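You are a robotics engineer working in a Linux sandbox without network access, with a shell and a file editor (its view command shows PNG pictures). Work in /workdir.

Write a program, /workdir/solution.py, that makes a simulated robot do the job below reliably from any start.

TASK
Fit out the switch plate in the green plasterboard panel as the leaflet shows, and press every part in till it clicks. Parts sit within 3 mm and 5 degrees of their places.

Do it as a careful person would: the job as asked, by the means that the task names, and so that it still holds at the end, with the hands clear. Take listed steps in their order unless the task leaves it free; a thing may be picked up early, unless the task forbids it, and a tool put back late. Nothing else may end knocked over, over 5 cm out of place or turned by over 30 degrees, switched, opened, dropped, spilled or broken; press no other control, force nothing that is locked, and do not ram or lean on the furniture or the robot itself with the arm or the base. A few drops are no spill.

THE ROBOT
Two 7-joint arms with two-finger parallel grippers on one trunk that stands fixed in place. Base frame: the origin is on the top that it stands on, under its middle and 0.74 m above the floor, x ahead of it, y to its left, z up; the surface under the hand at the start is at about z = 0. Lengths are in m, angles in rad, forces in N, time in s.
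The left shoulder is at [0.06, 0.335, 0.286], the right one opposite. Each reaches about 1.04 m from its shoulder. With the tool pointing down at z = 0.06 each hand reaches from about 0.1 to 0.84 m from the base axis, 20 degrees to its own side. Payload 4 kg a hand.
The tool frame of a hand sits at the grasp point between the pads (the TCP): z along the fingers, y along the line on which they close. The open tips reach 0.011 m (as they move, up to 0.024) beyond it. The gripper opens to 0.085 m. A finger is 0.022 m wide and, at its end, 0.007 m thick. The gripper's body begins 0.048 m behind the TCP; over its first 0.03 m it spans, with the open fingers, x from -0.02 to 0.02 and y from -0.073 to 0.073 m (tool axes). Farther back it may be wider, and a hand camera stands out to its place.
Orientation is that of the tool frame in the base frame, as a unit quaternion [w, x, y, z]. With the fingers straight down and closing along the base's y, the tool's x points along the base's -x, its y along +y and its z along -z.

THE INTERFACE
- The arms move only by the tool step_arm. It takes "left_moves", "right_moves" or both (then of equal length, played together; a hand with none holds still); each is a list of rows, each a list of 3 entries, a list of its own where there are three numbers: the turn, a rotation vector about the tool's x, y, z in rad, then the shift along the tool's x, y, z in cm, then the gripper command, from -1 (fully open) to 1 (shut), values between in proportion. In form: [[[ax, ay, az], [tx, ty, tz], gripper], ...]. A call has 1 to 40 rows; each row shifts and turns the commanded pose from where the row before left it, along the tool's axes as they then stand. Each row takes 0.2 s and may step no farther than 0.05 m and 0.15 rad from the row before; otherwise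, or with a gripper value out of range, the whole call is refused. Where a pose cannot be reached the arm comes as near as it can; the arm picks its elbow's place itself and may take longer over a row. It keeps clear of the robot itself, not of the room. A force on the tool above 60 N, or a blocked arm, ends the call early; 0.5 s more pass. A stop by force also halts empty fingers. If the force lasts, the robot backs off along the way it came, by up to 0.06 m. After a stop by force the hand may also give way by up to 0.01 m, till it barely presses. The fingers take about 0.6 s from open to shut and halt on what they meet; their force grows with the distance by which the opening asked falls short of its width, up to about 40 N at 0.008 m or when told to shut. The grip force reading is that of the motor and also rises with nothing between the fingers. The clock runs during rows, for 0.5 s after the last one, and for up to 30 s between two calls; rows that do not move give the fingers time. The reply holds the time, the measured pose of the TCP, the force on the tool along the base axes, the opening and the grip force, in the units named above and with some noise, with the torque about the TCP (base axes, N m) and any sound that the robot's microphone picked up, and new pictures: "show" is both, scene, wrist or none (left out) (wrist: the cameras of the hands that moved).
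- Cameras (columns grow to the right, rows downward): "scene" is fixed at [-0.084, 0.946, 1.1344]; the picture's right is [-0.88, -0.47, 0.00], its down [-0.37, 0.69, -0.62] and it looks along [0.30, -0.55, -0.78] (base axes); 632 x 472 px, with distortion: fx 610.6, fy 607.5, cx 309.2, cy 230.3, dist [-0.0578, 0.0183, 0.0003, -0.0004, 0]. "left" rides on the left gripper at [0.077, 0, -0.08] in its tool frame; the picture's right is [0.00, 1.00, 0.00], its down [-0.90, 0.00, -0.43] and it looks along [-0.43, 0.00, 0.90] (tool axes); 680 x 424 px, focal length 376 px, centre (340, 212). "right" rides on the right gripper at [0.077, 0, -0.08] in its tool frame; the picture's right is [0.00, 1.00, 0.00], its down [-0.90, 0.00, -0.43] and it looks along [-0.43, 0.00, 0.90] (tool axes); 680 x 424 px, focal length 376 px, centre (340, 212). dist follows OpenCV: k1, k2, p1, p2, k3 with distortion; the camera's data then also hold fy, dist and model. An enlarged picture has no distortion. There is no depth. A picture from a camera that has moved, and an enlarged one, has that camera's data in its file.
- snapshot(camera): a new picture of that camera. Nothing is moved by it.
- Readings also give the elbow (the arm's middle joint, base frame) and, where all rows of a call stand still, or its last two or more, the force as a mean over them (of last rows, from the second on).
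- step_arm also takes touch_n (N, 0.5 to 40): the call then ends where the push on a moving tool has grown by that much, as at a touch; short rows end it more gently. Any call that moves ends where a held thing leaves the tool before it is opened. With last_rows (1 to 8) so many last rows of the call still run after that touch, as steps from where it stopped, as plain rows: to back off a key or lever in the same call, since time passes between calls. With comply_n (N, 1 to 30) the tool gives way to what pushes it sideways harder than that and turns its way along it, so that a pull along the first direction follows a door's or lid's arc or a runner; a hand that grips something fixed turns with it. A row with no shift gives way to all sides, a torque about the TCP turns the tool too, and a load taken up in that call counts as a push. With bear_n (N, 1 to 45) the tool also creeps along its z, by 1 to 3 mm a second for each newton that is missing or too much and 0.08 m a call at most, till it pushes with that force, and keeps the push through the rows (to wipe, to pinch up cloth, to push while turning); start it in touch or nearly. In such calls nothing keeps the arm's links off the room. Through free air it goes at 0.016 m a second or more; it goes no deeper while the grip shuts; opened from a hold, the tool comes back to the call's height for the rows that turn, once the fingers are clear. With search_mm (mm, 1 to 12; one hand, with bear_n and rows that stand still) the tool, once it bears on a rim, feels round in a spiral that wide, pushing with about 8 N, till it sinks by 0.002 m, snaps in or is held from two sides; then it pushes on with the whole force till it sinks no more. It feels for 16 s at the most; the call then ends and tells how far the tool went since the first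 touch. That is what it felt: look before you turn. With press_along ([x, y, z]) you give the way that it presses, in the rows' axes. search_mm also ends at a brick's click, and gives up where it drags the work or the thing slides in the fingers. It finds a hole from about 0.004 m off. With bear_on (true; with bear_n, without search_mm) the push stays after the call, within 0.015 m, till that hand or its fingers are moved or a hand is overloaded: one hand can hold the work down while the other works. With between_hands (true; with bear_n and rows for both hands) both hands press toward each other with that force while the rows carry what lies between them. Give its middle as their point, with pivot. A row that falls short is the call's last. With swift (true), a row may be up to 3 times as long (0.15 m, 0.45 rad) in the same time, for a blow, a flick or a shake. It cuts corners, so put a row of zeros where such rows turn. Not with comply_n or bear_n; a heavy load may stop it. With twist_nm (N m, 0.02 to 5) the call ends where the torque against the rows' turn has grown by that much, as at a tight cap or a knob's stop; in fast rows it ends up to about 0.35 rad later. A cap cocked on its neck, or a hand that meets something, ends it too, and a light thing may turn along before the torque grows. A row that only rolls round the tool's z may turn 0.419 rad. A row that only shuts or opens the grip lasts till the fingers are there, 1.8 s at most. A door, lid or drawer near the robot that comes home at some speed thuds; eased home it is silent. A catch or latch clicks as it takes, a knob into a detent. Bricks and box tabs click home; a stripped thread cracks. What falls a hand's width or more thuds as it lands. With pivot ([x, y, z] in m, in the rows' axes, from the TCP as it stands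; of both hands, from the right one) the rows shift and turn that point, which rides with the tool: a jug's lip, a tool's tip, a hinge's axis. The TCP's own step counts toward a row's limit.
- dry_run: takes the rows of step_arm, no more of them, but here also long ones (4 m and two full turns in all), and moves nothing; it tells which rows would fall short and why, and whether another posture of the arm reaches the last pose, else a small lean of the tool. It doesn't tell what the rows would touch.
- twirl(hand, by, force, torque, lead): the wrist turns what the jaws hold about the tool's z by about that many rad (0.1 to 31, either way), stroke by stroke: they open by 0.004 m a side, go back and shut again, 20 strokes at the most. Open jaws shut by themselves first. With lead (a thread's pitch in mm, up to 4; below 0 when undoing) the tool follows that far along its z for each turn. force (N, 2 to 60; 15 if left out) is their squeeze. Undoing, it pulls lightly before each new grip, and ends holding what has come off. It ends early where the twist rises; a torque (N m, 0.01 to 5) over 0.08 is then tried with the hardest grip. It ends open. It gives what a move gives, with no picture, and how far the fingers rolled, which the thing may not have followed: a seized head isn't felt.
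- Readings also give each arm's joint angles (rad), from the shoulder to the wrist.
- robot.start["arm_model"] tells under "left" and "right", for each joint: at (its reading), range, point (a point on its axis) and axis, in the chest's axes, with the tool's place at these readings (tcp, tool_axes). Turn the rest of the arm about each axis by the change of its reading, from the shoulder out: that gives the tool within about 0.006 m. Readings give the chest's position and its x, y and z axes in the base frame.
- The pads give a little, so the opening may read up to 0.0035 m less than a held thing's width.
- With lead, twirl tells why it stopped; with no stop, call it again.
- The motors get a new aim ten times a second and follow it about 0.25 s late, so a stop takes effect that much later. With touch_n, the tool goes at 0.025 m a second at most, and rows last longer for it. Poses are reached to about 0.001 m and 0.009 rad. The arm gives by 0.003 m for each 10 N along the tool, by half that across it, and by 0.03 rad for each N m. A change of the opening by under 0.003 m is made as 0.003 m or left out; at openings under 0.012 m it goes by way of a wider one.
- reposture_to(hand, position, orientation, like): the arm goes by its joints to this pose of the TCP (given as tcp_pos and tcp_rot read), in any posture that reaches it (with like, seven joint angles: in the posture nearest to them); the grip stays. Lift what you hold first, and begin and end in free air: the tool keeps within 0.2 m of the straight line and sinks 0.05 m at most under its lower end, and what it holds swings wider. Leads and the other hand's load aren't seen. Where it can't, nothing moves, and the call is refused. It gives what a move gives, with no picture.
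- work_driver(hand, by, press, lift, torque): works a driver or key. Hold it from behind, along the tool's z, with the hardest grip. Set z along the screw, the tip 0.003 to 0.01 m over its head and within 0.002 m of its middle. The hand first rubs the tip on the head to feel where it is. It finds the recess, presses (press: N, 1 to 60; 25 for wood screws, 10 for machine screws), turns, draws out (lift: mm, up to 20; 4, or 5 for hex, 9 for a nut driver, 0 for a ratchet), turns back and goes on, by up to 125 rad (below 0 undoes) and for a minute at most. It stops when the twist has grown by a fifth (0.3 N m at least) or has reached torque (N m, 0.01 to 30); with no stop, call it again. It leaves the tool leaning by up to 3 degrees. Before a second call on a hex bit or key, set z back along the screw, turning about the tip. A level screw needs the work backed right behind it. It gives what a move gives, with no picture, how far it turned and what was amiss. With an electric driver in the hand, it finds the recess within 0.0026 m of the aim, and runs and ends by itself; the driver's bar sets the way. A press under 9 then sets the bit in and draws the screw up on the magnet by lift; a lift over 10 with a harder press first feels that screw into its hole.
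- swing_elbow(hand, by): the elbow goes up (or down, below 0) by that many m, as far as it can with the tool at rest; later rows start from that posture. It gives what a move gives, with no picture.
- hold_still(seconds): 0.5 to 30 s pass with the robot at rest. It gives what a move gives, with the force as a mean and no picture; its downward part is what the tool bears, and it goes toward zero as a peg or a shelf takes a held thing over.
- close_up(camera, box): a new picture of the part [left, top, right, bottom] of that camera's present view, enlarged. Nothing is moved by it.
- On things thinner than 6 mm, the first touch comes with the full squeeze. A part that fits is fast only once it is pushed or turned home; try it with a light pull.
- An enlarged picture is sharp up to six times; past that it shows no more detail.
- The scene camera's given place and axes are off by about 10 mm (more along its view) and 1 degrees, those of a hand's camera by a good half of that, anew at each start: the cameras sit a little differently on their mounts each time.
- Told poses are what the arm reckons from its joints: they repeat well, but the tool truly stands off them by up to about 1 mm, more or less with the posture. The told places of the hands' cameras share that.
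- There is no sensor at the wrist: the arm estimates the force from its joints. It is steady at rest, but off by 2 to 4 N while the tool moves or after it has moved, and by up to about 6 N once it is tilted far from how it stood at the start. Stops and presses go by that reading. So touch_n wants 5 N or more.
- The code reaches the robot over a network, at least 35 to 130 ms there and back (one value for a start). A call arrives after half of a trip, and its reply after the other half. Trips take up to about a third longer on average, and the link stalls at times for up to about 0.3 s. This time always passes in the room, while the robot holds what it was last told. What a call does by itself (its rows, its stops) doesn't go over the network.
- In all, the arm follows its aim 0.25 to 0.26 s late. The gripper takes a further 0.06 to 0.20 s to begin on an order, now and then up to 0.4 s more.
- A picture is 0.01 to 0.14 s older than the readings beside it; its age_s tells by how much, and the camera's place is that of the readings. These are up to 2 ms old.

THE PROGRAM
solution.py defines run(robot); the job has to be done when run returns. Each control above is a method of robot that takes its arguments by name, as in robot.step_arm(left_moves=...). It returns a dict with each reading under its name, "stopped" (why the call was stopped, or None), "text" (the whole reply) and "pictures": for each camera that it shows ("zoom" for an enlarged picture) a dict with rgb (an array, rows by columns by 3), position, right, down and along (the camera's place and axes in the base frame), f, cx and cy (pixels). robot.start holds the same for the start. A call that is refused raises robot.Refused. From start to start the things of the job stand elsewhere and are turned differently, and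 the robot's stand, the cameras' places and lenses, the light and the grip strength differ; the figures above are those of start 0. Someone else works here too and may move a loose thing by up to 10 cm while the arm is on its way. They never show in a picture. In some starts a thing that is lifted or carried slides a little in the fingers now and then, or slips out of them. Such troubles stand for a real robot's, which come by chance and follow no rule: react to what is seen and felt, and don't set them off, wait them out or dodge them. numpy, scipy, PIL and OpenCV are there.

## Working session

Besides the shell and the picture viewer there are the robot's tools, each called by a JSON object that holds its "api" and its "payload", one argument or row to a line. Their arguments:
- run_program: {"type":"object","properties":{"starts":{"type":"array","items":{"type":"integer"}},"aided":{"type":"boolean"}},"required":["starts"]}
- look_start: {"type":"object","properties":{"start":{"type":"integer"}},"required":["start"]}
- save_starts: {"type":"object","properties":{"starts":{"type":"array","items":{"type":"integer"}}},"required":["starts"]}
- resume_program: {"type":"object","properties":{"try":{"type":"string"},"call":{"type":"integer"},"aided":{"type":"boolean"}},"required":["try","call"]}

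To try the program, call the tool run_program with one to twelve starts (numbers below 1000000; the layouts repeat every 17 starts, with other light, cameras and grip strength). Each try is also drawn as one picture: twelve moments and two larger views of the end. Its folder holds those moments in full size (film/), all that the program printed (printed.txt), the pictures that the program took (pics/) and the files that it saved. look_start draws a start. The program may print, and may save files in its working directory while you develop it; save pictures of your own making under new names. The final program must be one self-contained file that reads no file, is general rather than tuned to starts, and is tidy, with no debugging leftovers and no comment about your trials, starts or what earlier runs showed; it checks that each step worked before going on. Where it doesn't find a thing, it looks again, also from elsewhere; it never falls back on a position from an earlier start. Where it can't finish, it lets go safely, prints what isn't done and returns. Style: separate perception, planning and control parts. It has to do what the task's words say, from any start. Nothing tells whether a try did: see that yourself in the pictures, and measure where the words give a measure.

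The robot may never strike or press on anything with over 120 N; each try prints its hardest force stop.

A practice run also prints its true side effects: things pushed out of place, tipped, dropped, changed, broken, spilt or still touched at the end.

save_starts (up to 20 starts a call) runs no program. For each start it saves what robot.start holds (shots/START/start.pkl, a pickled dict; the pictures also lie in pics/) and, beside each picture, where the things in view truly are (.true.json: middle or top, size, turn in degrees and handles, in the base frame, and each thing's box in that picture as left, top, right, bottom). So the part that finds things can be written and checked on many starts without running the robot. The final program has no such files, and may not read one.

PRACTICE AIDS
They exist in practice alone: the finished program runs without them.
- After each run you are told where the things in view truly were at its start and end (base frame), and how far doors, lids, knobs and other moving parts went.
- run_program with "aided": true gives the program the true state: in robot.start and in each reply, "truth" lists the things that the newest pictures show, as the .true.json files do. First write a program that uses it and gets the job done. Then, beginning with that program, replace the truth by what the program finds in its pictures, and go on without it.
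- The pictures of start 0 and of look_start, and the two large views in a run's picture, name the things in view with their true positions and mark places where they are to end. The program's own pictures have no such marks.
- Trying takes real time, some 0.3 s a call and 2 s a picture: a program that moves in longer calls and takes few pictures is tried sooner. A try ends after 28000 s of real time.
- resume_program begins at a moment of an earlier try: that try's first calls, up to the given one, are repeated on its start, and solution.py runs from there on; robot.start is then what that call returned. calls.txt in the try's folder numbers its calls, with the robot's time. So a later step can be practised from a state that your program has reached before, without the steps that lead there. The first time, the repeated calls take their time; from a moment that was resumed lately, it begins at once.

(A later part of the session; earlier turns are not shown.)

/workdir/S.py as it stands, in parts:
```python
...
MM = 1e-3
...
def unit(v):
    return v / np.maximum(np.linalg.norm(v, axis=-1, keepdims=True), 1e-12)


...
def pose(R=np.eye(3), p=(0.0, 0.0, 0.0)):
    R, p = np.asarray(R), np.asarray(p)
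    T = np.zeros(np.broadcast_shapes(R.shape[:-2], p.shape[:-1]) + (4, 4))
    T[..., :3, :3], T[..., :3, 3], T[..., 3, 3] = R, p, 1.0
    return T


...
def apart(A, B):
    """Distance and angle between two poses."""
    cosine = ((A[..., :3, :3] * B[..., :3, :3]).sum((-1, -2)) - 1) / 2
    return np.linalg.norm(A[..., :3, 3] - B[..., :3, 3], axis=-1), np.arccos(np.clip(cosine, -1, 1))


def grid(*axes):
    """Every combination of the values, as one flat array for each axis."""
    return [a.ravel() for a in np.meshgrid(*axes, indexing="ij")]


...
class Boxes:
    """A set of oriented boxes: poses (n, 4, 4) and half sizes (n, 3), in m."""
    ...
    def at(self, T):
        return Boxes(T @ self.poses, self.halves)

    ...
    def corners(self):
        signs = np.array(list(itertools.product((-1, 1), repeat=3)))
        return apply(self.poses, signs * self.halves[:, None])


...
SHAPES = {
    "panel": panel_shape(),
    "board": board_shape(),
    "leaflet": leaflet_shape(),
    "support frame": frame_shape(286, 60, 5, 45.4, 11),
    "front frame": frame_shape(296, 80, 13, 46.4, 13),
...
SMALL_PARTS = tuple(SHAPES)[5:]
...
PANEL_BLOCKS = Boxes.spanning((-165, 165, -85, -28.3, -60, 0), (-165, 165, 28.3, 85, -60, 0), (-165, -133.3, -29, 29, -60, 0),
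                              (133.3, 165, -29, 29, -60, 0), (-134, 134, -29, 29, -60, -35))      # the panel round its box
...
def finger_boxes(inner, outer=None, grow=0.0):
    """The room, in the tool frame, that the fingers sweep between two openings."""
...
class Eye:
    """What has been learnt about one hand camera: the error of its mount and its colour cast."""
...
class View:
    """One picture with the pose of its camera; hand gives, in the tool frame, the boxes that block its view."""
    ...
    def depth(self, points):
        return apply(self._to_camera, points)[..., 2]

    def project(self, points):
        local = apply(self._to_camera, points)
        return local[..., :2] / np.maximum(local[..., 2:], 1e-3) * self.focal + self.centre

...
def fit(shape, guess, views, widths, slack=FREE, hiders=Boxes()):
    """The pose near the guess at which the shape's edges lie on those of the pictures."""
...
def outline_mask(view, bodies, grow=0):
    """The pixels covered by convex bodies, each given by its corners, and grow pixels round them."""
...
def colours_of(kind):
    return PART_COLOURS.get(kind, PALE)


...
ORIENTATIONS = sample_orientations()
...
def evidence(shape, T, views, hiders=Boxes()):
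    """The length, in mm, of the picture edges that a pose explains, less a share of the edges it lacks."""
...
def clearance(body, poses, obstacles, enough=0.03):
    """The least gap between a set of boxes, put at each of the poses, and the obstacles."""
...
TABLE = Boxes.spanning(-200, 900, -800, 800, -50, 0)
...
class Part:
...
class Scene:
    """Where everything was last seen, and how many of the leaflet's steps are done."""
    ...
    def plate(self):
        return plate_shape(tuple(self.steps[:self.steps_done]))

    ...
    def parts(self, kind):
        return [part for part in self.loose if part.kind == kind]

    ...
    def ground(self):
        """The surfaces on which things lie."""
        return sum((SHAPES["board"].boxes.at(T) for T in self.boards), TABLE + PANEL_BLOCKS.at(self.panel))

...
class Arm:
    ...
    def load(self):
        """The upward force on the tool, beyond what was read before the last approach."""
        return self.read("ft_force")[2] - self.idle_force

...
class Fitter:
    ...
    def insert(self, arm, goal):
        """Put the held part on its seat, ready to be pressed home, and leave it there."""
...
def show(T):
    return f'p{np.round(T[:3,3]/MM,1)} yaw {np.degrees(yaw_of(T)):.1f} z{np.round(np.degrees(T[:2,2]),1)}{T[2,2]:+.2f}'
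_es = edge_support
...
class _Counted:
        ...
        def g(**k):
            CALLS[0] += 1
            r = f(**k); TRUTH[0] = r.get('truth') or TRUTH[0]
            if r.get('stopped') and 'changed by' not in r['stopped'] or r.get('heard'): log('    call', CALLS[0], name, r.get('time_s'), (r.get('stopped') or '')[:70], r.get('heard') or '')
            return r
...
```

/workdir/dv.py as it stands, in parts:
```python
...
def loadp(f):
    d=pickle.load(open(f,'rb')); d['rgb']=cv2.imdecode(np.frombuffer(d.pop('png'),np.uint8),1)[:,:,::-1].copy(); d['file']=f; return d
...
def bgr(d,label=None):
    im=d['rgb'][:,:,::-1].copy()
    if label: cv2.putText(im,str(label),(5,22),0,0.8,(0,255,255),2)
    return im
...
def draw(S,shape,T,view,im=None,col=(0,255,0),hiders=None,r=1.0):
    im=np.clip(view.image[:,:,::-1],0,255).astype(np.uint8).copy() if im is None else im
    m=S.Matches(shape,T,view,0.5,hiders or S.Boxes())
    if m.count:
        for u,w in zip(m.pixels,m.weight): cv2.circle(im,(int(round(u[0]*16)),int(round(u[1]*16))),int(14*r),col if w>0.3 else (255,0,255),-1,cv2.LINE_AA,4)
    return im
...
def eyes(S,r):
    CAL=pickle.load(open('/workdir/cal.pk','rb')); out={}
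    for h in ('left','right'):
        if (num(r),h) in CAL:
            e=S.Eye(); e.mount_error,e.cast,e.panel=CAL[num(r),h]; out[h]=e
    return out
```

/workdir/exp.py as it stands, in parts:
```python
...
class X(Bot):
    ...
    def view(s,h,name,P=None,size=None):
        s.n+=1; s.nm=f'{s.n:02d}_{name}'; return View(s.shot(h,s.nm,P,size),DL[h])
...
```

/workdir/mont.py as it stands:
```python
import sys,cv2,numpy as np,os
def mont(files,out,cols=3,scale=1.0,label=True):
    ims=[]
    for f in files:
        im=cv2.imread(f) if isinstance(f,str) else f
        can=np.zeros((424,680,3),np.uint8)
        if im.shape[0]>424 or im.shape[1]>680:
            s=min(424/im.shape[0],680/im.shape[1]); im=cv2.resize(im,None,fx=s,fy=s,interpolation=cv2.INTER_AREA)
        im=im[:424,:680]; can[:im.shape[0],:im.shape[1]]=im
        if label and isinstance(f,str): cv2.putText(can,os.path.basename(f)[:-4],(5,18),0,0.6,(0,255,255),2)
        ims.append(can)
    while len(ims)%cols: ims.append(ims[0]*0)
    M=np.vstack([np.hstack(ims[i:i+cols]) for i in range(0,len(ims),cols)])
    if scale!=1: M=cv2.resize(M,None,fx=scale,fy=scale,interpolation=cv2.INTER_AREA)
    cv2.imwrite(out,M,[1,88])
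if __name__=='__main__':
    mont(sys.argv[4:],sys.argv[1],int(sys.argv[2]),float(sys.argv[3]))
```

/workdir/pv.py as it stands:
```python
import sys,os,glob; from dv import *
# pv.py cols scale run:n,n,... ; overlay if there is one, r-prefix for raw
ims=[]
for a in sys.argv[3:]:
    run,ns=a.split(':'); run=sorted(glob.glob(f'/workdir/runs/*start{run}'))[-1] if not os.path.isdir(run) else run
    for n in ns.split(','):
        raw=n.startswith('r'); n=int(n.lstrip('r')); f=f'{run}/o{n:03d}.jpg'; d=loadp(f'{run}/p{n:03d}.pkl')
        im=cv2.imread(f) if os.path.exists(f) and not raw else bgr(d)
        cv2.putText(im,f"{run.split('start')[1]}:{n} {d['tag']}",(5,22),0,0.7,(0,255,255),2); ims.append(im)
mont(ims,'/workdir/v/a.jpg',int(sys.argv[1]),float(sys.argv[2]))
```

View /workdir/v/a.jpg

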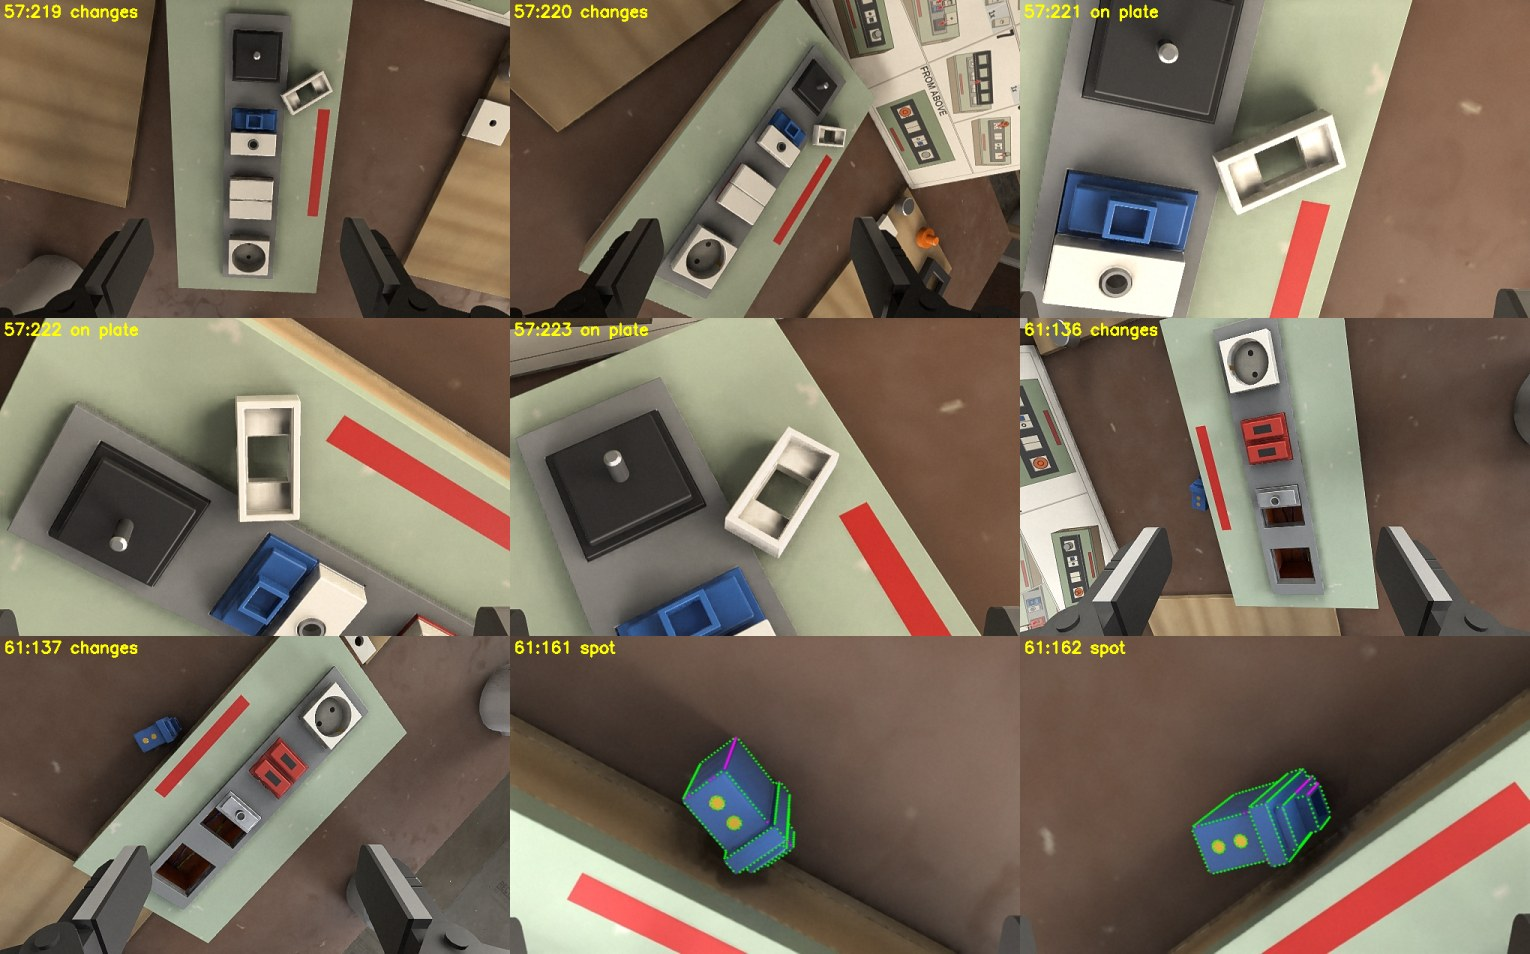

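```bash
cd /workdir && for s in 38 65 61 35 57; do echo "## $s"; grep -B4 -A1 "did not arrive\|no path\|reposture\|SEARCHED\|failed grip" runs/019_start$s/log.txt | cut -c1-190 | grep -v "^spot\|^frame\|^on plate\|^surveyed" | head -24; done; python3 - <<'E'
import pickle,glob
last=None
for f in sorted(glob.glob('runs/019_start57/p*.pkl')):
    d=pickle.load(open(f,'rb'))
    if d['hand']=='right' and (last is None or abs(d['cast']-last).max()>0): print(f[-8:],d['cast']); last=d['cast']
E
```

```text
## 38
==== STEP 6 dimmer 770.9
measured dimmer 140 0.6592 p[336.3 325.3  34.1] yaw 169.1 z[-0.   0.8]+1.00 [0.0008, 0.004]
plan left seats 3.3604 p[234.5  97.3  59.9] yaw -161.1 z[0. 0.]+1.00
hover 142 0.7025 [-0.7, -0.1, -0.3] lean 1 w 0.0386 0.005
  failed grip False 0.0059 [1.0755, 0.1701, -4.197]
SETBACK the left hand did not arrive (it fell short) 790.4 p[335.9 326.   98.5] yaw -11.0 z[ 0.1 -0.6]-1.00
==== STEP 6 dimmer 794.6
## 65
plate 102 0.8348 [-0.31, -0.13, 0.05] 0.0169
  touch [-0.05, 0.68, 17.93] -1.4
  pushed [0.12, 0.76, 17.43] 9.7
    call 399 step_arm 537.9 stopped in row 5 (left hand): it sank and bears again, or is held from 
  SEARCHED [0.25, -1.04, 11.28] 0.9 time_s: 537.9
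left_tcp_pos: [0.3648, 0.0635, 0.0985]
--
plate 117 0.746 [0.51, 0.03, -0.07] -0.0086
  touch [0.05, 0.2, 19.43] -1.1
  pushed [0.08, 0.73, 18.53] 9.2
    call 469 step_arm 635.5 stopped in row 5 (left hand): it sank and bears again, or is held from 
  SEARCHED [1.6, -0.89, 12.59] 0.4 time_s: 635.5
left_tcp_pos: [0.3206, 0.0394, 0.1001]
--
==== STEP 8 rocker 996.5
SETBACK the left hand did not arrive (it fell short) 1073.8 p[ 209.3 -259.4  121.3] yaw -59.7 z[0.1 0.2]-1.00
==== STEP 8 rocker 1079.0
--
plate 205 0.7385 [0.2, -0.06, -0.1] -0.0069
  touch [-0.36, 0.29, 5.38] 2.0
  pushed [-0.72, 0.12, 5.37] 9.3
    call 893 step_arm 1194.9 stopped in row 5 (right hand): it sank and bears again, or is held fro 
  SEARCHED [1.23, 0.66, 0.76] 0.6 time_s: 1194.9
left_tcp_pos: [0.3003, 0.5798, 0.2696]
## 61
  pushed [0.34, -0.26, 1.7] 11.1
plate 57 0.9433 [0.31, 0.47, 0.51] 0.0533
    call 201 step_arm 256.8  snap
  press left from 1.9 to 0.4 load 32 ['snap']
  reposture left True [1.337, 0.08, 0.134, 2.054, 0.326, 0.925, -2.417]
SETBACK no path for the left hand 269.9 p[399.6 249.9 280.1] yaw 0.3 z[0.2 0. ]-1.00
==== STEP 0 support frame 274.0
## 35
plate 96 0.8578 [-0.25, 0.11, 0.06] 0.0389
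  touch [-0.31, -0.43, 18.75] -1.5
  pushed [-0.04, -0.6, 18.15] 8.9
    call 368 step_arm 499.3 stopped in row 5 (left hand): it sank and bears again, or is held from 
  SEARCHED [0.2, 0.73, 12.35] -1.6 time_s: 499.3
left_tcp_pos: [0.2503, 0.0074, 0.0997]
--
measured rocker 250 0.8646 p[ 211.9 -204.1    7.4] yaw -14.6 z[-32.7   8.9]+0.81 [0.0012, 0.0154]
plan left seats 2.2125 p[250.4   6.7  66.9] yaw 13.7 z[ 0. -0.]+1.00
hover 252 0.9325 [-0.3, 0.7, -0.5] lean 36 w 0.0446 0.005
held 253 0.8688 turn [0.1, -0.3, 0.2] shift [0.81, 0.4, 0.75]
  reposture left True [1.183, 1.033, -0.78, 1.705, 1.506, 1.267, 0.698]
    call 1018 reposture_to 1352.6 stopped (left hand): the held thing left the tool; the commanded pose  thud
SETBACK the rocker slipped out of the fingers 1352.6 p[396.  225.3 269.1] yaw -18.2 z[-3.1  1. ]-1.00
--
plate 304 0.759 [0.1, -0.08, -0.23] 0.0352
  touch [0.76, 0.23, 7.16] 1.0
  pushed [1.19, 0.28, 7.26] 8.7
    call 1220 step_arm 1609.0 stopped in row 5 (right hand): it sank and bears again, or is held fro 
  SEARCHED [-1.88, 0.3, -0.13] 2.4 time_s: 1609.0
left_tcp_pos: [0.2998, 0.58, 0.2701]
## 57
plate 96 0.8077 [-0.12, -0.33, 0.18] -0.0212
  touch [0.05, -0.78, 23.28] -0.5
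  pushed [0.07, -0.25, 22.78] 9.4
    call 354 step_arm 480.1 stopped in row 5 (left hand): it sank and bears again, or is held from 
  SEARCHED [-0.56, 0.82, 10.89] -1.0 time_s: 480.1
left_tcp_pos: [0.2837, 0.0911, 0.099]
--
plate 155 0.7636 [-0.24, 0.09, 0.17] -0.0433
  touch [-0.35, 0.09, 19.24] 0.0
  pushed [-0.22, -0.24, 17.14] 10.1
    call 608 step_arm 801.3 stopped in row 5 (left hand): it sank and bears again, or is held from 
  SEARCHED [-1.36, -0.21, 10.67] 0.6 time_s: 801.3
left_tcp_pos: [0.3766, 0.1117, 0.0976]
--
SETBACK the square-hole cover is not to be seen 1923.6 p[ 677.4 -249.4  120.9] yaw 165.0 z[21.5 22.7]-0.84
  reposture right True [-0.056, 0.675, 0.051, 1.604, -0.843, 0.658, -2.606]
==== STEP 10 square-hole cover 1937.9
--
SETBACK the square-hole cover is not to be seen 2967.8 p[ 704.7 -269.5  121. ] yaw -75.0 z[22.7 21.4]-0.84
  reposture left True [-0.171, 1.007, -0.15, 0.827, -0.176, 1.344, -1.44]
p001.pkl [0. 0.]
p002.pkl [ 0.035 -0.015]
p038.pkl [ 0.04 -0.02]
p203.pkl [ 0.04  -0.025]
p336.pkl [ 0.045 -0.03 ]
p375.pkl [ 0.04  -0.025]
```

```bash
cd /workdir && python3 - <<'E'
import pickle,glob
for n in range(664,700):
    d=pickle.load(open(f'runs/019_start57/p{n:03d}.pkl','rb')); print(n,d['hand'][0],d['tag'],end='; ')
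E
echo; grep -n "^ *5[0-9][0-9]\b" runs/019_start38/calls.txt | awk '$0~/ 7(8[0-9]|9[0-2])\./' | cut -c1-260 | head -14; head -3 runs/019_start38/calls.txt | cut -c1-200
```

```text
664 r spot; 665 r spot; 666 r spot; 667 r spot; 668 r changes; 669 r changes; 670 r on plate; 671 r on plate; 672 r on plate; 673 r on plate; 674 r on plate; 675 r on plate; 676 r survey; 677 r survey; 678 r survey; 679 r survey; 680 l survey; 681 l survey; 682 l survey; 683 l survey; 684 l survey; 685 l survey; 686 l survey; 687 l survey; 688 l survey; 689 l survey; 690 l survey; 691 l survey; 692 l survey; 693 l survey; 694 r survey; 695 r survey; 696 r survey; 697 r survey; 698 r survey; 699 r changes; 
594:594 780.2 s dry_run
595:595 782.6 s step_arm
596:596 782.9 s close_up
597:597 785.1 s step_arm
598:598 786.6 s step_arm
599:599 787.4 s step_arm
1 0.1 s dry_run
2 7.3 s step_arm
3 8.6 s reposture_to
```

```bash
cd /workdir && python3 pv.py 3 0.6 57:r668,684,685 38:142 61:r57 57:r670; sed -n 597,606p runs/019_start38/calls.txt | tr '\n' ';'; python3 - <<'E'
import pickle,glob,numpy as np
d=pickle.load(open('runs/019_start38/p142.pkl','rb')); print(d['reading']['left_joint angles'],d['reading']['left_elbow'],d['reading']['left_tcp_pos'])
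d=pickle.load(open('runs/019_start38/p143.pkl','rb')); print(d['reading']['left_joint angles'],d['reading']['left_elbow'],d['reading']['left_tcp_pos'])
d=pickle.load(open('runs/019_start57/p684.pkl','rb')); print(d['cast'])
E
awk '/did not arrive/{f=1} f' runs/019_start38/log.txt | head -8 | cut -c1-150
```

```text
597 785.1 s step_arm;598 786.6 s step_arm;599 787.4 s step_arm;600 789.0 s step_arm;601 790.4 s step_arm;602 791.4 s step_arm;603 792.1 s step_arm;604 792.2 s dry_run;605 794.6 s step_arm;606 794.7 s snapshot;[-0.827, 0.574, -1.124, 2.309, 0.798, 0.73, -0.691] [0.2051, 0.5008, 0.642] [0.3366, 0.326, 0.1037]
[-1.389, 0.517, -2.346, 2.166, 0.536, 0.939, -0.389] [0.0811, 0.5339, 0.6541] [0.3098, 0.1582, 0.3152]
[ 1.11022302e-16 -2.00000000e-02]
SETBACK the left hand did not arrive (it fell short) 790.4 p[335.9 326.   98.5] yaw -11.0 z[ 0.1 -0.6]-1.00
==== STEP 6 dimmer 794.6
measured dimmer 144 0.694 p[337.  324.9  34. ] yaw 174.1 z[0.1 0.1]+1.00 [0.0008, 0.087]
plan left seats 3.3692 p[234.8  97.3  60.3] yaw 18.8 z[0. 0.]+1.00
hover 146 0.6849 [-0.1, 0.1, -0.3] lean 0 w 0.0386 0.005
held 147 0.6806 turn [0.3, 0.9, -0.6] shift [-0.04, -0.95, 0.78]
plate 148 0.6349 [0.05, -1.46, -0.37] -0.0027
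held 149 0.7255 turn [-0.2, -0.0, -0.0] shift [0.1, 0.01, 0.46]
```

View /workdir/v/a.jpg

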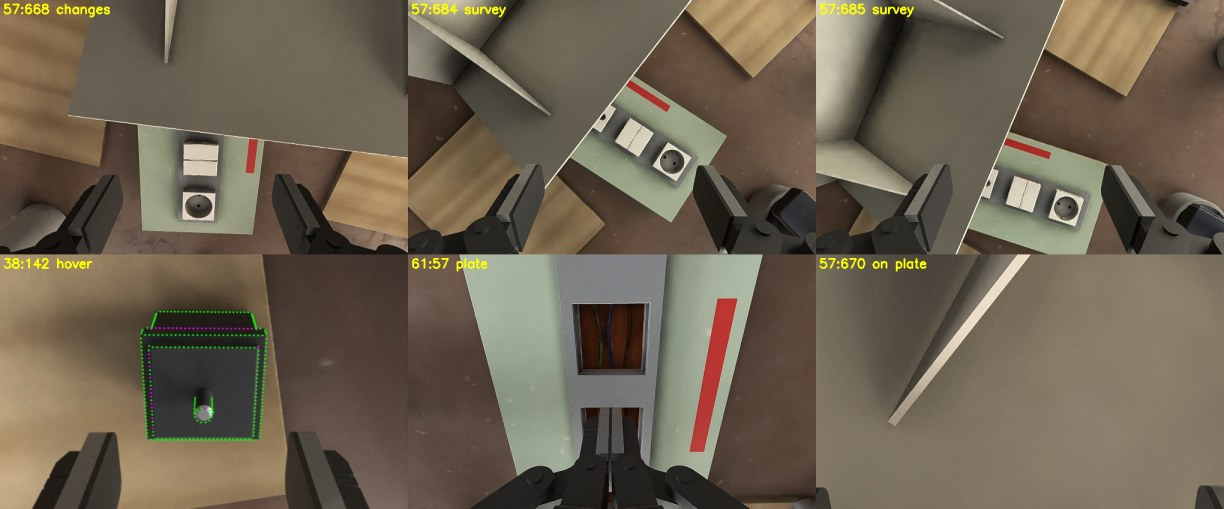

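```bash
cd /workdir && grep -n "thud\|did not arrive\|blocked" runs/019_start57/log.txt | tail; awk 'NR>=420' runs/019_start57/log.txt | grep -n "" | sed -n '1,75p' | cut -c1-110 | tail -42
```

```text
(no output)
```

```bash
cd /workdir && wc -l runs/019_start57/log.txt; awk '/2967.8/{f=1} f' runs/019_start57/log.txt | cut -c1-110 | head -32; python3 - <<'E'
import sys; sys.path.insert(0,'/workdir')
from dv import *
ims=[]
for n in range(613,668,2):
    d=loadp(f'runs/019_start57/p{n:03d}.pkl'); ims.append(bgr(d,f"{n} {d['hand'][0]} {np.round(d['aim'][:3,3]*1000)}"))
mont(ims,'v/a.jpg',6,0.36)
E
```

```text
406 runs/019_start57/log.txt
SETBACK the square-hole cover is not to be seen 2967.8 p[ 704.7 -269.5  121. ] yaw -75.0 z[22.7 21.4]-0.84
frame front frame 0.6356 p[ 354.5 -359.6   20.7] yaw 9.4 z[-0.4 -0.9]+1.00
spot [0.0478, 0.6698, 0.014] 630 [] []
spot [0.1058, 0.6592, 0.014] 633 [] []
  reposture left True [-0.171, 1.007, -0.15, 0.827, -0.176, 1.344, -1.44]
spot [0.7118, 0.249, 0.014] 636 [] []
spot [0.7529, 0.5629, 0.014] 639 [] []
spot [0.7533, 0.2506, 0.014] 642 [] []
spot [0.712, -0.1442, 0.014] 645 [] []
spot [0.7553, -0.2303, 0.014] 648 [] []
spot [0.0478, 0.6698, 0.014] 651 [] []
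spot [0.1058, 0.6592, 0.014] 654 [] []
spot [0.7118, 0.249, 0.014] 657 [] []
spot [0.712, -0.1442, 0.014] 660 [] []
surveyed; missing ['square-hole cover'] unknown []
==== STEP 10 square-hole cover 3167.4
on plate [0.4417, 0.1175, 0.077] 668 []
on plate [0.4176, 0.1144, 0.077] 668 []
SETBACK the panel is not to be seen 3252.2 p[461.8  31.7 314.3] yaw -60.1 z[ 12.5 -21.6]-0.90
==== STEP 10 square-hole cover 3265.2
on plate [0.4421, 0.1165, 0.077] 699 []
on plate [0.4176, 0.1135, 0.077] 699 []
SETBACK the panel is not to be seen 3356.2 p[461.7  31.7 314.4] yaw -60.0 z[ 12.5 -21.6]-0.90
==== STEP 10 square-hole cover 3369.6
on plate [0.4414, 0.1166, 0.077] 730 []
on plate [0.4176, 0.1139, 0.077] 730 []
SETBACK the panel is not to be seen 3459.8 p[461.9  31.8 314.3] yaw -60.0 z[ 12.5 -21.5]-0.90
cpu 284.7916 calls 2676 pictures 751
```

View /workdir/v/a.jpg

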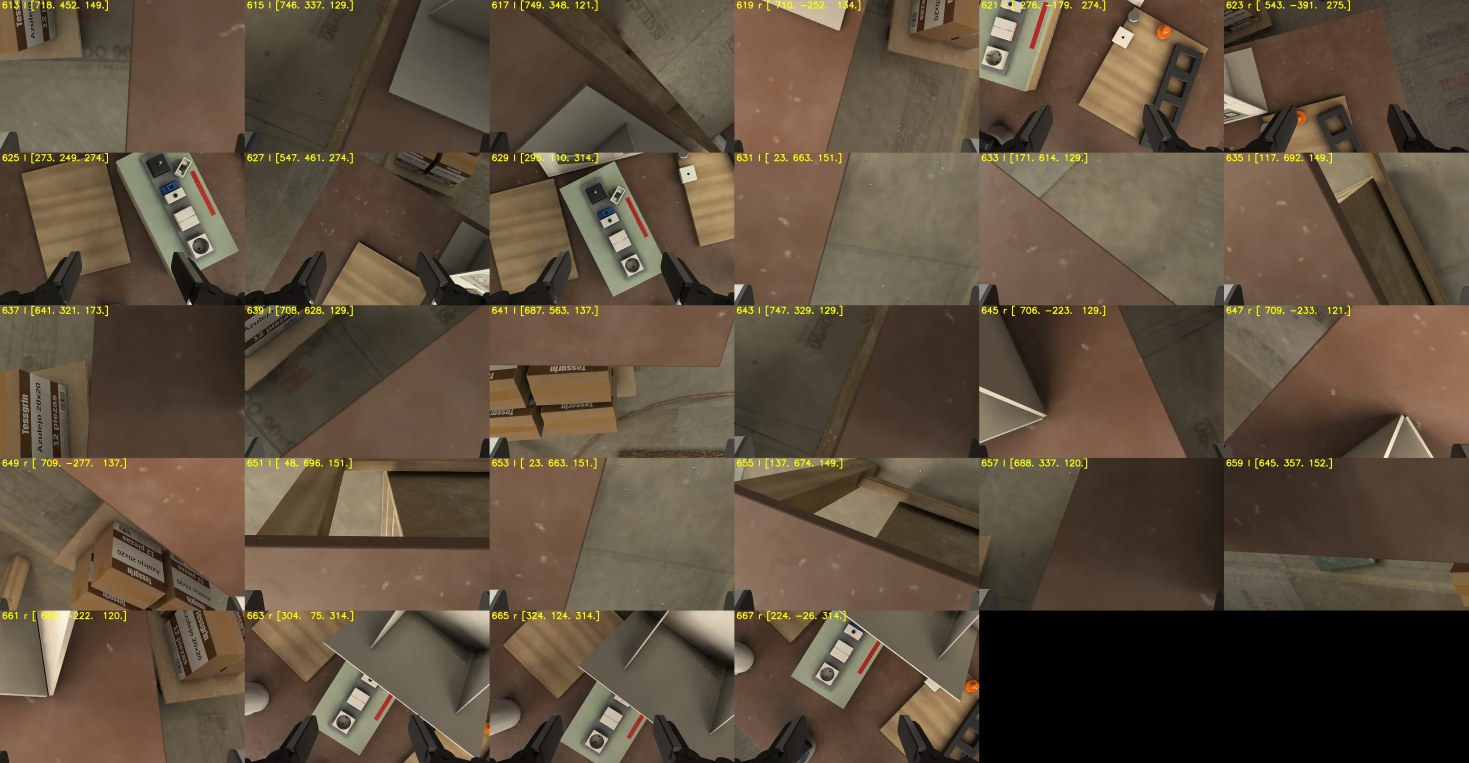

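```bash
cd /workdir && cat /tmp/t6.py | head -40; python3 - <<'E'
import pickle
R=pickle.load(open('parts.pk','rb')); print(len(R)); o=R[0]; print({k:(v if k!='found' else [(a,b) for a,b,*_ in v]) for k,v in o.items()})
E
```

```text
import sys; sys.path.insert(0,'/workdir')
import S; from S import *; from dv import *
from multiprocessing import Pool
A=pickle.load(open('/workdir/big.pk','rb'))
NAME={'socket module':'socket','switch module':'switch','dimmer module':'dimmer','round hole cover':'round-hole cover','square hole cover':'square-hole cover','dimmer knob':'knob'}
SMALL=['socket','switch','aerial module','data module','dimmer','rocker','round-hole cover','square-hole cover','dimmer cover','knob','dust stopper']
def one(r):
    if num(r) not in A: return []
    E=eyes(S,r); W=A[num(r)]; out=[]; P=E['left'].panel
    for h in E: E[h].cast=colour_cast([View(d,d['opening'],E[h]) for d in pics(r,'survey',h)])
    allp=pics(r)
    for q in truth(r):
        kind=NAME.get(q['name'],q['name'])
        if kind not in SMALL: continue
        c=np.array(q['centre']); ds=[]
        for d in allp:
            if d['tag']==q['name']:
                C=d['aim']@CAMERA_MOUNT
                if np.linalg.norm(C[:3,3]+0.24*C[:3,2]-c)<0.01: ds.append(d)
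        if len(ds)<2: continue
        vs=[View(d,d['opening'],E[d['hand']]) for d in ds]; t=time.time()
        unknown=solids_at(SHAPES['panel'],P); hid=SHAPES['panel'].boxes.at(P)
        if colours_of(kind)==PALE:
            unknown+=[*SHAPES['leaflet'].boxes.at(W['leaflet']).corners()]
            for k in ('support frame','front frame'): unknown+=solids_at(SHAPES[k],W[k])
        f=identify([k for k in SMALL if colours_of(k)==colours_of(kind)],np.r_[c[:2]+[.003,-.003],0.014],vs,unknown,hid)
        out.append(dict(n=num(r),kind=kind,q=q,found=f,files=[d['file'] for d in ds],t=time.time()-t,hand=ds[0]['hand'],cast=E[ds[0]['hand']].cast,sup=edge_support(SHAPES[f[0][1]],f[0][2],vs,hid) if f else 0))
    return out
def same(k,A,B):
    return A[:3,2]@B[:3,2]>0.95 and (SHAPES[k].round or abs(A[:3,0]@B[:3,0])>0.95) and np.linalg.norm(A[:3,3]-B[:3,3])<0.004
if __name__=='__main__':
    cv2.setNumThreads(1); R=sum(Pool(2).map(one,GATHER,1),[]); pickle.dump(R,open('/workdir/parts.pk','wb')); bad=0
    for i,o in enumerate(R):
        if not o['found']: print(i,o['n'],o['kind'],'NONE'); bad+=1; continue
        e,k,T=o['found'][0]; d=(apply(T,SHAPES[k].middle)-o['q']['centre'])/MM; dt=np.degrees(tilt_of(T))-o['q']['tilt']; dy=np.degrees(wrap(2*(yaw_of(T)-np.radians(o['q']['yaw'])))/2)
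        riv=[x for x in o['found'] if x[1]!=k or not same(k,T,x[2])]; o['m']=e-riv[0][0] if riv else 999; o['d']=d; o['dt']=dt
        o['ok']=k==o['kind'] and np.abs(d).max()<3 and abs(dt)<4 and (SHAPES[k].round or k=='dimmer cover' or abs(dy)<8 or o['q']['tilt']>40)
        if not o['ok']: bad+=1; print(i,o['n'],o['kind'],'->',k,np.round(d,1),'tilt',o['q']['tilt'],round(dt),'dyaw',round(dy),'ev',round(e),'margin',round(o['m']),'sup',round(o['sup'],2))
    print('bad',bad,'of',len(R))
    for k in SMALL:
198
{'n': 17, 'kind': 'socket', 'q': {'name': 'socket module', 'centre': [0.277, 0.37, 0.03], 'size': [0.045, 0.045, 0.041], 'yaw': 149.0, 'tilt': 0, 'foot_top_z': [0.009, 0.05]}, 'found': [(np.float64(295.3667202703758), 'socket'), (np.float64(182.53783662218595), 'socket'), (np.float64(181.28101223972027), 'socket'), (np.float64(58.85667479580173), 'dimmer'), (np.float64(45.60793077244718), 'dimmer'), (np.float64(32.81742916392865), 'dimmer'), (np.float64(30.44884860480673), 'dimmer'), (np.float64(29.479619004994255), 'dimmer'), (np.float64(24.616064709020968), 'dimmer'), (np.float64(18.40509043220938), 'socket'), (np.float64(14.822928779527935), 'dimmer'), (np.float64(10.979097029889894), 'dimmer'), (np.float64(10.131930900336727), 'socket'), (np.float64(8.240542237760957), 'dimmer'), (np.float64(8.184037007808303), 'socket'), (np.float64(6.776608395098947), 'dimmer'), (np.float64(4.584183910742993), 'dimmer'), (np.float64(2.422319338216183), 'socket'), (np.float64(-8.187487887970759), 'socket'), (np.float64(-11.75197943935684), 'socket'), (np.float64(-17.365262119078533), 'socket'), (np.float64(-18.359732848251248), 'socket'), (np.float64(-35.468277292333546), 'dimmer'), (np.float64(-36.59845064091412), 'socket')], 'files': ['/workdir/runs/012_start17/p015.pkl', '/workdir/runs/012_start17/p016.pkl'],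 't': 2.4031083583831787, 'hand': 'left', 'cast': array([0.045, 0.015]), 'sup': np.float64(0.8617825780823497)}
```

```bash
cd /workdir && export OMP_NUM_THREADS=1 OPENBLAS_NUM_THREADS=1 && cat >> dv.py <<'E'
def view_of(S,d,eye=None):
    if isinstance(d,str): d=loadp(d)
    if eye is None: eye=S.Eye(); eye.mount_error,eye.cast=d['mount_error'],d['cast']
    return S.View(d,S.finger_boxes(d['opening'],grow=1.0),eye)
def V(S,run,*ns): return [view_of(S,f'/workdir/runs/{run}/p{n:03d}.pkl') for n in ns]
def scene_of(S,run,step,k=0):
    st=pickle.load(open(sorted(glob.glob(f'/workdir/runs/{run}/state{step:02d}_*.pk'))[k],'rb')); s=S.Scene()
    s.panel,s.leaflet,s.boards,s.unknown,s.steps_done=st['panel'],st['leaflet'],st['boards'],st['unknown'],st['steps']
    s.steps=st.get('order',s.steps); s.loose=[S.Part(kind,T) for kind,T,_ in st['loose']]; return s
E
cat > /tmp/bf.py <<'E'
import sys; sys.path.insert(0,'/workdir')
import S; from S import *; from dv import *
from scipy.sparse import csr_matrix
BINS=8; BASE=0.35
class EdgeChart:
    def __init__(self, view, point, cell, radius, play):
        self.view, self.point, self.half, self.play = view, point, int(radius / cell) + 2, int(1.5 * play / cell) + 1
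        scale = view.focal / view.depth(point) * cell
        self.slopes = (view.project(point + 1e-3 * np.eye(3)) - view.project(point)).T / 1e-3 / scale
        size = 2 * (self.half + self.play) + 1
        warp = np.c_[np.eye(2) * scale, view.project(point) - scale * (size // 2)]
        dx, dy = (cv2.Sobel(view.image, cv2.CV_32F, *order) / 8 for order in ((1, 0), (0, 1)))
        hidden = outline_mask(view, view.fingers.corners())
        charts = []
        for angle in np.arange(BINS) * np.pi / BINS:
            c, s = np.float32([np.cos(angle), np.sin(angle)])
            across, askew = np.square(c * dy - s * dx).sum(2), np.square(c * dx + s * dy).sum(2)
            strength = cv2.GaussianBlur(across / (across + 25 + 3 * askew), (0, 0), 0.7)
            strength = cv2.dilate(strength, cv2.getStructuringElement(cv2.MORPH_ELLIPSE, (int(SPREAD * scale) | 1,) * 2))
            strength = cv2.GaussianBlur(np.where(hidden, 0, strength - BASE), (0, 0), 0.6 * scale)
            charts.append(cv2.warpAffine(strength, warp, (size, size), flags=cv2.WARP_INVERSE_MAP | cv2.INTER_LINEAR))
        windows = np.lib.stride_tricks.sliding_window_view(np.array(charts), (2 * self.play + 1,) * 2, (1, 2))
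        self.windows = windows.reshape(-1, (2 * self.play + 1) ** 2)

    def scores(self, shape, R, offsets, every=3):
        sight = unit(self.view.origin - self.point) @ R
        front1, front2 = sight @ shape.face1[::every].T > 0, sight @ shape.face2[::every].T > 0
        pose_index, k = np.nonzero((front1 != front2) | front1 & ~shape.limbs[::every])
        slopes = np.float32(self.slopes @ R)
        column, row = (np.rint(slopes @ np.float32(shape.points - shape.middle)[::every].T).astype(int) + self.half)[pose_index, :, k].T
        along = (slopes @ np.float32(shape.tangents)[::every].T)[pose_index, :, k]
        bins = np.rint(np.arctan2(along[:, 1], along[:, 0]) / np.pi * BINS).astype(int) % BINS
        size = 2 * self.half + 1
        templates = csr_matrix((np.hypot(*along.T) / np.linalg.norm(self.slopes[0]), (pose_index, (bins * size + row) * size + column)), (len(R), len(self.windows)), np.float32)
        templates.data = np.minimum(templates.data, 1.3)
        column, row = np.clip(np.rint(offsets @ self.slopes.T).astype(int) + self.play, 0, 2 * self.play).T
        return (templates @ self.windows)[:, row * (2 * self.play + 1) + column]
SPREAD=1.6
def guesses(shape, charts, point, solid, play=0.014, count=30):
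    offsets = np.c_[tuple(grid(*[np.linspace(-play, play, 15)] * 3))]
    R = ORIENTATIONS[::15] if shape.round else ORIENTATIONS
    scores = sum(chart.scores(shape, R, offsets) for chart in charts)
    order = np.argsort(-scores.max(1))[:600]
    middles = point + offsets[scores.argmax(1)[order]]
    poses = pose(R[order], middles - R[order] @ shape.middle)
    poses = poses[clearance(shape.boxes, poses, solid, 0.0) > -6 * MM]
    chosen=[]
    while len(poses) and len(chosen)<count:
        T=poses[0]; chosen.append(T)
        like=(poses[:,:3,2]@T[:3,2]>0.96)&(shape.round|(np.abs(poses[:,:3,0]@T[:3,0])>0.96))&(np.linalg.norm(poses[:,:3,3]-T[:3,3],axis=1)<0.006)
        poses=poses[~like]
    return chosen
def bf(kinds, point, views, hiders, solid, count=30):
    charts=[EdgeChart(v,point,1.5*MM,0.04,0.014) for v in views]; found=[]
    for kind in kinds:
        shape=SHAPES[kind]
        for i,T in enumerate(guesses(shape,charts,point,solid,count=count)):
            T=fit(shape,T,views,(2.0,1.5,1.0,1.0,0.7,0.5,0.4,0.3),hiders=hiders)
            found.append((evidence(shape,T,views,hiders),kind,T,i,clearance(shape.boxes,T[None],solid,0.0)[0]))
    return sorted(found,key=lambda e:-e[0])
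if __name__=='__main__':
    ims=[]
    for run,step,kind,point,ns in (('019_start54',4,'aerial module',[0.3836,-0.0814,0.07],(240,241,242)),('019_start57',10,'square-hole cover',[0.4149,0.0754,0.07],(221,222,223)),('019_start61',5,'data module',[0.3934,0.0156,0.02],(161,162,163))):
        sc=scene_of(S,run,step); vs=V(S,run,*ns); plate=sc.plate().boxes; plate=Boxes(plate.poses[1:],plate.halves[1:]).at(sc.panel); t=time.time()
        hid=plate+PANEL_BLOCKS.at(sc.panel)
        f=bf([kind],np.array(point),vs,hid,sc.ground()+plate); print(run,round(time.time()-t,1))
        for e,k,T,i,c in f[:5]: print('  ',round(e),i,round(c/MM,1),show(T),round(S._es(SHAPES[k],T,vs,hid),2))
        ims+=[draw(S,SHAPES[kind],f[0][2],v,hiders=hid) for v in vs]
    mont(ims,'/workdir/v/a.jpg',3,0.6)
E
python3 /tmp/bf.py
```

```text
019_start54 4.1
   155 0 -0.7 p[389.6 -81.4  62.1] yaw 86.9 z[52.4 -2. ]+0.40 0.73
   103 8 -0.4 p[389.7 -79.7  62.5] yaw 86.6 z[52.1 -5. ]+0.41 0.58
   51 6 -3.8 p[390.7 -77.2  64.7] yaw 89.9 z[50.6 -6.6]+0.45 0.45
   37 16 -2.2 p[385.3 -81.3  52.9] yaw 86.5 z[16.4 -2.5]-0.96 0.51
   15 28 -5.5 p[373.5 -77.   53. ] yaw -88.4 z[-44.8   3. ]-0.62 0.38
019_start57 2.8
   167 0 -0.5 p[413.6  69.4  71. ] yaw 44.6 z[-0.9  7.2]-0.99 0.73
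   125 2 -3.4 p[413.4  70.9  68. ] yaw -135.1 z[-3.9  6. ]-0.99 0.68
   103 1 -4.8 p[414.4  70.3  69. ] yaw 44.4 z[-4.1 -2.1]-1.00 0.65
   69 10 -4.7 p[414.3  72.1  60.9] yaw -136.8 z[-12.4 -18.9]+0.92 0.61
   64 4 -5.5 p[415.4  70.   57.4] yaw -135.9 z[-7.6 -0.1]+0.99 0.61
019_start61 4.0
   151 9 -0.4 p[386.6  16.6  21.8] yaw -22.5 z[-21.8 -52.7]+0.09 0.71
   150 2 -0.5 p[386.6  16.6  21.8] yaw -22.6 z[-21.9 -52.7]+0.09 0.71
   13 8 -0.3 p[388.7  21.1  18. ] yaw -19.5 z[ -9.5 -22.1]-0.91 0.37
   9 14 -0.8 p[389.7  23.1  16.1] yaw -18.1 z[-2.5 -6.7]-0.99 0.35
   7 16 0.0 p[385.1  13.8  28.1] yaw -24.1 z[-22.2 -48.5]+0.36 0.34
```

```bash
cd /workdir && export OMP_NUM_THREADS=1 OPENBLAS_NUM_THREADS=1 && cat > /tmp/bf2.py <<'E'
import sys; sys.path.insert(0,'/workdir')
import S; from S import *; from dv import *
from scipy.sparse import csr_matrix
DIRECTIONS=8; CHART_CELL=1.5*MM
class EdgeChart:
    def __init__(self, view, point, radius, play):
        self.sight, self.half, self.play = unit(view.origin - point), int(radius / CHART_CELL) + 3, int(1.3 * play / CHART_CELL)
        scale = view.focal / view.depth(point) * CHART_CELL
        self.slopes = np.float32(view.project(point + MM * np.eye(3)) - view.project(point)).T / np.float32(MM * scale)
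        size = 2 * (self.half + self.play) + 1
        warp = np.c_[np.eye(2) * scale, view.project(point) - scale * (size // 2)]
        dx, dy = (cv2.Sobel(view.image, cv2.CV_32F, *order) / 8 for order in ((1, 0), (0, 1)))
        hidden, spread = outline_mask(view, view.fingers.corners()), cv2.getStructuringElement(cv2.MORPH_ELLIPSE, (int(1.6 * scale) | 1,) * 2)
        charts = []
        for angle in np.arange(DIRECTIONS) * np.pi / DIRECTIONS:
            c, s = np.float32([np.cos(angle), np.sin(angle)])
            across, askew = np.square(c * dy - s * dx).sum(2), np.square(c * dx + s * dy).sum(2)
            strength = cv2.dilate(cv2.GaussianBlur(across / (across + 25 + 3 * askew), (0, 0), 0.7), spread)
            strength = cv2.GaussianBlur(np.where(hidden, 0, strength - 0.35), (0, 0), 0.6 * scale)
            charts.append(cv2.warpAffine(strength, warp, (size, size), flags=cv2.WARP_INVERSE_MAP | cv2.INTER_LINEAR))
        self.windows = np.lib.stride_tricks.sliding_window_view(np.array(charts), (2 * self.play + 1,) * 2, (1, 2)).reshape(-1, (2 * self.play + 1) ** 2)

    def scores(self, shape, R):
        sight, slopes, some = self.sight @ R, self.slopes @ np.float32(R), slice(None, None, 3)
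        front1, front2 = sight @ shape.face1[some].T > 0, sight @ shape.face2[some].T > 0
        case, k = np.nonzero((front1 != front2) | front1 & ~shape.limbs[some])
        column, row = np.int32((slopes @ np.float32(shape.points - shape.middle)[some].T)[case, :, k].T + self.half + 0.5)
        along = (slopes @ np.float32(shape.tangents)[some].T)[case, :, k].T * CHART_CELL
        direction = np.int32(np.rint(np.arctan2(along[1], along[0]) / np.pi * DIRECTIONS)) % DIRECTIONS
        size = 2 * self.half + 1
        templates = csr_matrix((np.hypot(*along), (case, (direction * size + row) * size + column)), (len(R), len(self.windows)), np.float32)
        templates.data = np.minimum(templates.data, 1.3)
        return templates @ self.windows

    def shift_index(self, offsets):
        column, row = np.clip(np.rint(offsets @ self.slopes.T).astype(int) + self.play, 0, 2 * self.play).T
        return row * (2 * self.play + 1) + column

def guesses(shape, charts, point, solid, play, count):
    offsets = np.c_[tuple(grid(*[np.arange(-play, play + MM, 2 * MM)] * 3))]
    R = ORIENTATIONS[::15] if shape.round else ORIENTATIONS
    tables = [chart.scores(shape, R) for chart in charts]
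    likely = np.argsort(-sum(table.max(1) for table in tables))[:600]
    scores = sum(table[likely][:, chart.shift_index(offsets)] for table, chart in zip(tables, charts))
    poses = pose(R[likely], point + offsets[scores.argmax(1)] - R[likely] @ shape.middle)
    scores = np.where(clearance(shape.boxes, poses, solid, 0.0) > -6 * MM, scores.max(1), -np.inf)
    found=[]
    while len(found)<count and np.isfinite(scores.max()):
        T=poses[scores.argmax()]; found.append((scores.max(),T))
        scores[(poses[:,:3,2]@T[:3,2]>0.96)&(shape.round|(np.abs(poses[:,:3,0]@T[:3,0])>0.96))&(apart(poses,T)[0]<0.006)]=-np.inf
    return found
def bf(kinds, point, views, hiders, solid, play=0.018):
    charts=[EdgeChart(v,point,max(SHAPES[k].radius for k in kinds),play) for v in views]; found=[]
    G=[(s,i,kind,T) for kind in kinds for i,(s,T) in enumerate(guesses(SHAPES[kind],charts,point,solid,play,30))]
    G.sort(key=lambda g:-g[0])
    for j,(s,i,kind,T) in enumerate(G):
        if j<40 or i<3:
            shape=SHAPES[kind]
            T=fit(shape,T,views,(2.0,1.5,1.0,1.0,0.7,0.5,0.4,0.3),hiders=hiders)
            found.append((evidence(shape,T,views,hiders),kind,T,(j,i),clearance(shape.boxes,T[None],solid,0.0)[0]))
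    return sorted(found,key=lambda e:-e[0])
A=pickle.load(open('/workdir/big.pk','rb')); R=pickle.load(open('/workdir/parts.pk','rb'))
def same(k,A,B):
    return A[:3,2]@B[:3,2]>0.98 and (SHAPES[k].round or abs(A[:3,0]@B[:3,0])>0.98 or k=='dimmer cover' and abs(A[:3,0]@B[:3,0])<0.15) and np.linalg.norm(A[:3,3]-B[:3,3])<0.003
def one(i):
    o=R[i]; r=[g for g in GATHER if num(g)==o['n']][0]; E=eyes(S,r); P=E['left'].panel; t=time.time()
    vs=[view_of(S,f,E[o['hand']]) for f in o['files']]; rng=np.random.default_rng(i)
    point=np.r_[o['q']['centre'][:2]+rng.normal(0,.004,2),0.02]
    f=bf([k for k in SMALL_PARTS if colours_of(k)==colours_of(o['kind'])],point,vs,PANEL_BLOCKS.at(P),TABLE+PANEL_BLOCKS.at(P))
    e,k,T,j,c=f[0]; ok=k==o['kind'] and same(k,T,o['found'][0][2]); riv=[x for x in f if x[1]!=k or not same(k,T,x[2])]
    true=[x for x in f if x[1]==o['kind'] and same(x[1],x[2],o['found'][0][2])]
    return i,ok,k,e,riv[0][:2],true and (round(true[0][0]),min(x[3] for x in true)),time.time()-t,T,round(o['found'][0][0])
if __name__=='__main__':
    from multiprocessing import Pool
    cv2.setNumThreads(1); out=Pool(2).map(one,range(len(R)),1); pickle.dump(out,open('/tmp/bf2.pk','wb'))
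    for i,ok,k,e,riv,true,t,T,old in out:
        if not ok: print(i,R[i]['n'],R[i]['kind'],'->',k,round(e),'true',true,'old',old,show(T))
    print(sum(o[1] for o in out),len(out),np.mean([o[6] for o in out])); print('ranks',np.percentile([o[5][1][0] for o in out if o[5]],[50,90,97,100]),np.percentile([o[5][1][1] for o in out if o[5]],[50,90,97,100]))
E
time python3 /tmp/bf2.py
```

```text
7 17 dimmer -> dimmer cover 147 true (145, (1, 1)) old 143 p[327.3 253.1  43.2] yaw -10.5 z[ 4.9 -1. ]-1.00
115 27 dimmer -> dimmer 131 true (127, (0, 0)) old 159 p[241.7 320.1  31.2] yaw -129.8 z[-14.6  -2.2]+0.97
159 30 dust stopper -> dust stopper 104 true (35, (10, 10)) old 62 p[ 571.1 -278.3    7.5] yaw -5.4 z[23.2  1.8]+0.91
195 198 4.359420778775456
ranks [ 0. 10. 14. 24.] [ 0.  2.  5. 10.]
real	7m13.958s
user	13m48.710s
sys	0m18.144s
```

```bash
cd /workdir && cp -r src /tmp/src_019 && python3 - <<'E'
import pickle,numpy as np,collections
R=pickle.load(open('parts.pk','rb')); print(R[159]['q'], R[115]['q'])
out=pickle.load(open('/tmp/bf2.pk','rb')); ev=collections.defaultdict(list)
for i,ok,k,e,riv,true,t,T,old in out: ev[R[i]['kind']].append((e,e-riv[0]))
for k,v in ev.items(): print(k,np.round(np.percentile([x[0] for x in v],[0,20,50])),'margin',np.round(np.percentile([x[1] for x in v],[0,20,50])))
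A=pickle.load(open('big.pk','rb')); print([(np.round(a['leaflet'][:2,3]*1000).tolist(),round(np.degrees(np.arctan2(a['leaflet'][1,0],a['leaflet'][0,0])))) for a in A.values()])
c=np.array([o['q']['centre'] for o in R]); print(c.min(0),c.max(0))
E
```

```text
{'name': 'dust stopper', 'centre': [0.576, -0.278, 0.019], 'size': [0.037, 0.037, 0.027], 'yaw': 94.0, 'tilt': 24, 'foot_top_z': [-0.001, 0.039]} {'name': 'dimmer module', 'centre': [0.241, 0.319, 0.03], 'size': [0.045, 0.045, 0.05], 'yaw': -42.0, 'tilt': 13, 'foot_top_z': [-0.001, 0.062]}
socket [201. 249. 285.] margin [ 17.  73. 103.]
switch [144. 158. 175.] margin [ 61.  88. 110.]
rocker [ 97. 119. 135.] margin [41. 53. 67.]
aerial module [150. 172. 185.] margin [ 55.  79. 112.]
data module [159. 190. 195.] margin [ 84. 110. 125.]
dimmer [131. 150. 173.] margin [ 2. 26. 42.]
round-hole cover [129. 157. 170.] margin [36. 45. 56.]
square-hole cover [162. 175. 190.] margin [76. 84. 93.]
dimmer cover [132. 151. 169.] margin [ 65.  97. 108.]
dust stopper [57. 79. 92.] margin [20. 27. 29.]
knob [35. 51. 52.] margin [13. 18. 19.]
[([588.0, 50.0], 0), ([538.0, -2.0], 0), ([590.0, 52.0], 0), ([590.0, -50.0], 0), ([592.0, 102.0], 0), ([590.0, -50.0], 0), ([540.0, 50.0], 0), ([538.0, 52.0], 0), ([592.0, 50.0], 0), ([590.0, 0.0], 0), ([590.0, 0.0], 0), ([590.0, 50.0], 0), ([590.0, 50.0], 0), ([590.0, 52.0], 0), ([590.0, -50.0], 0), ([540.0, 2.0], 0)]
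[ 0.183 -0.437  0.005] [0.598 0.435 0.034]
```

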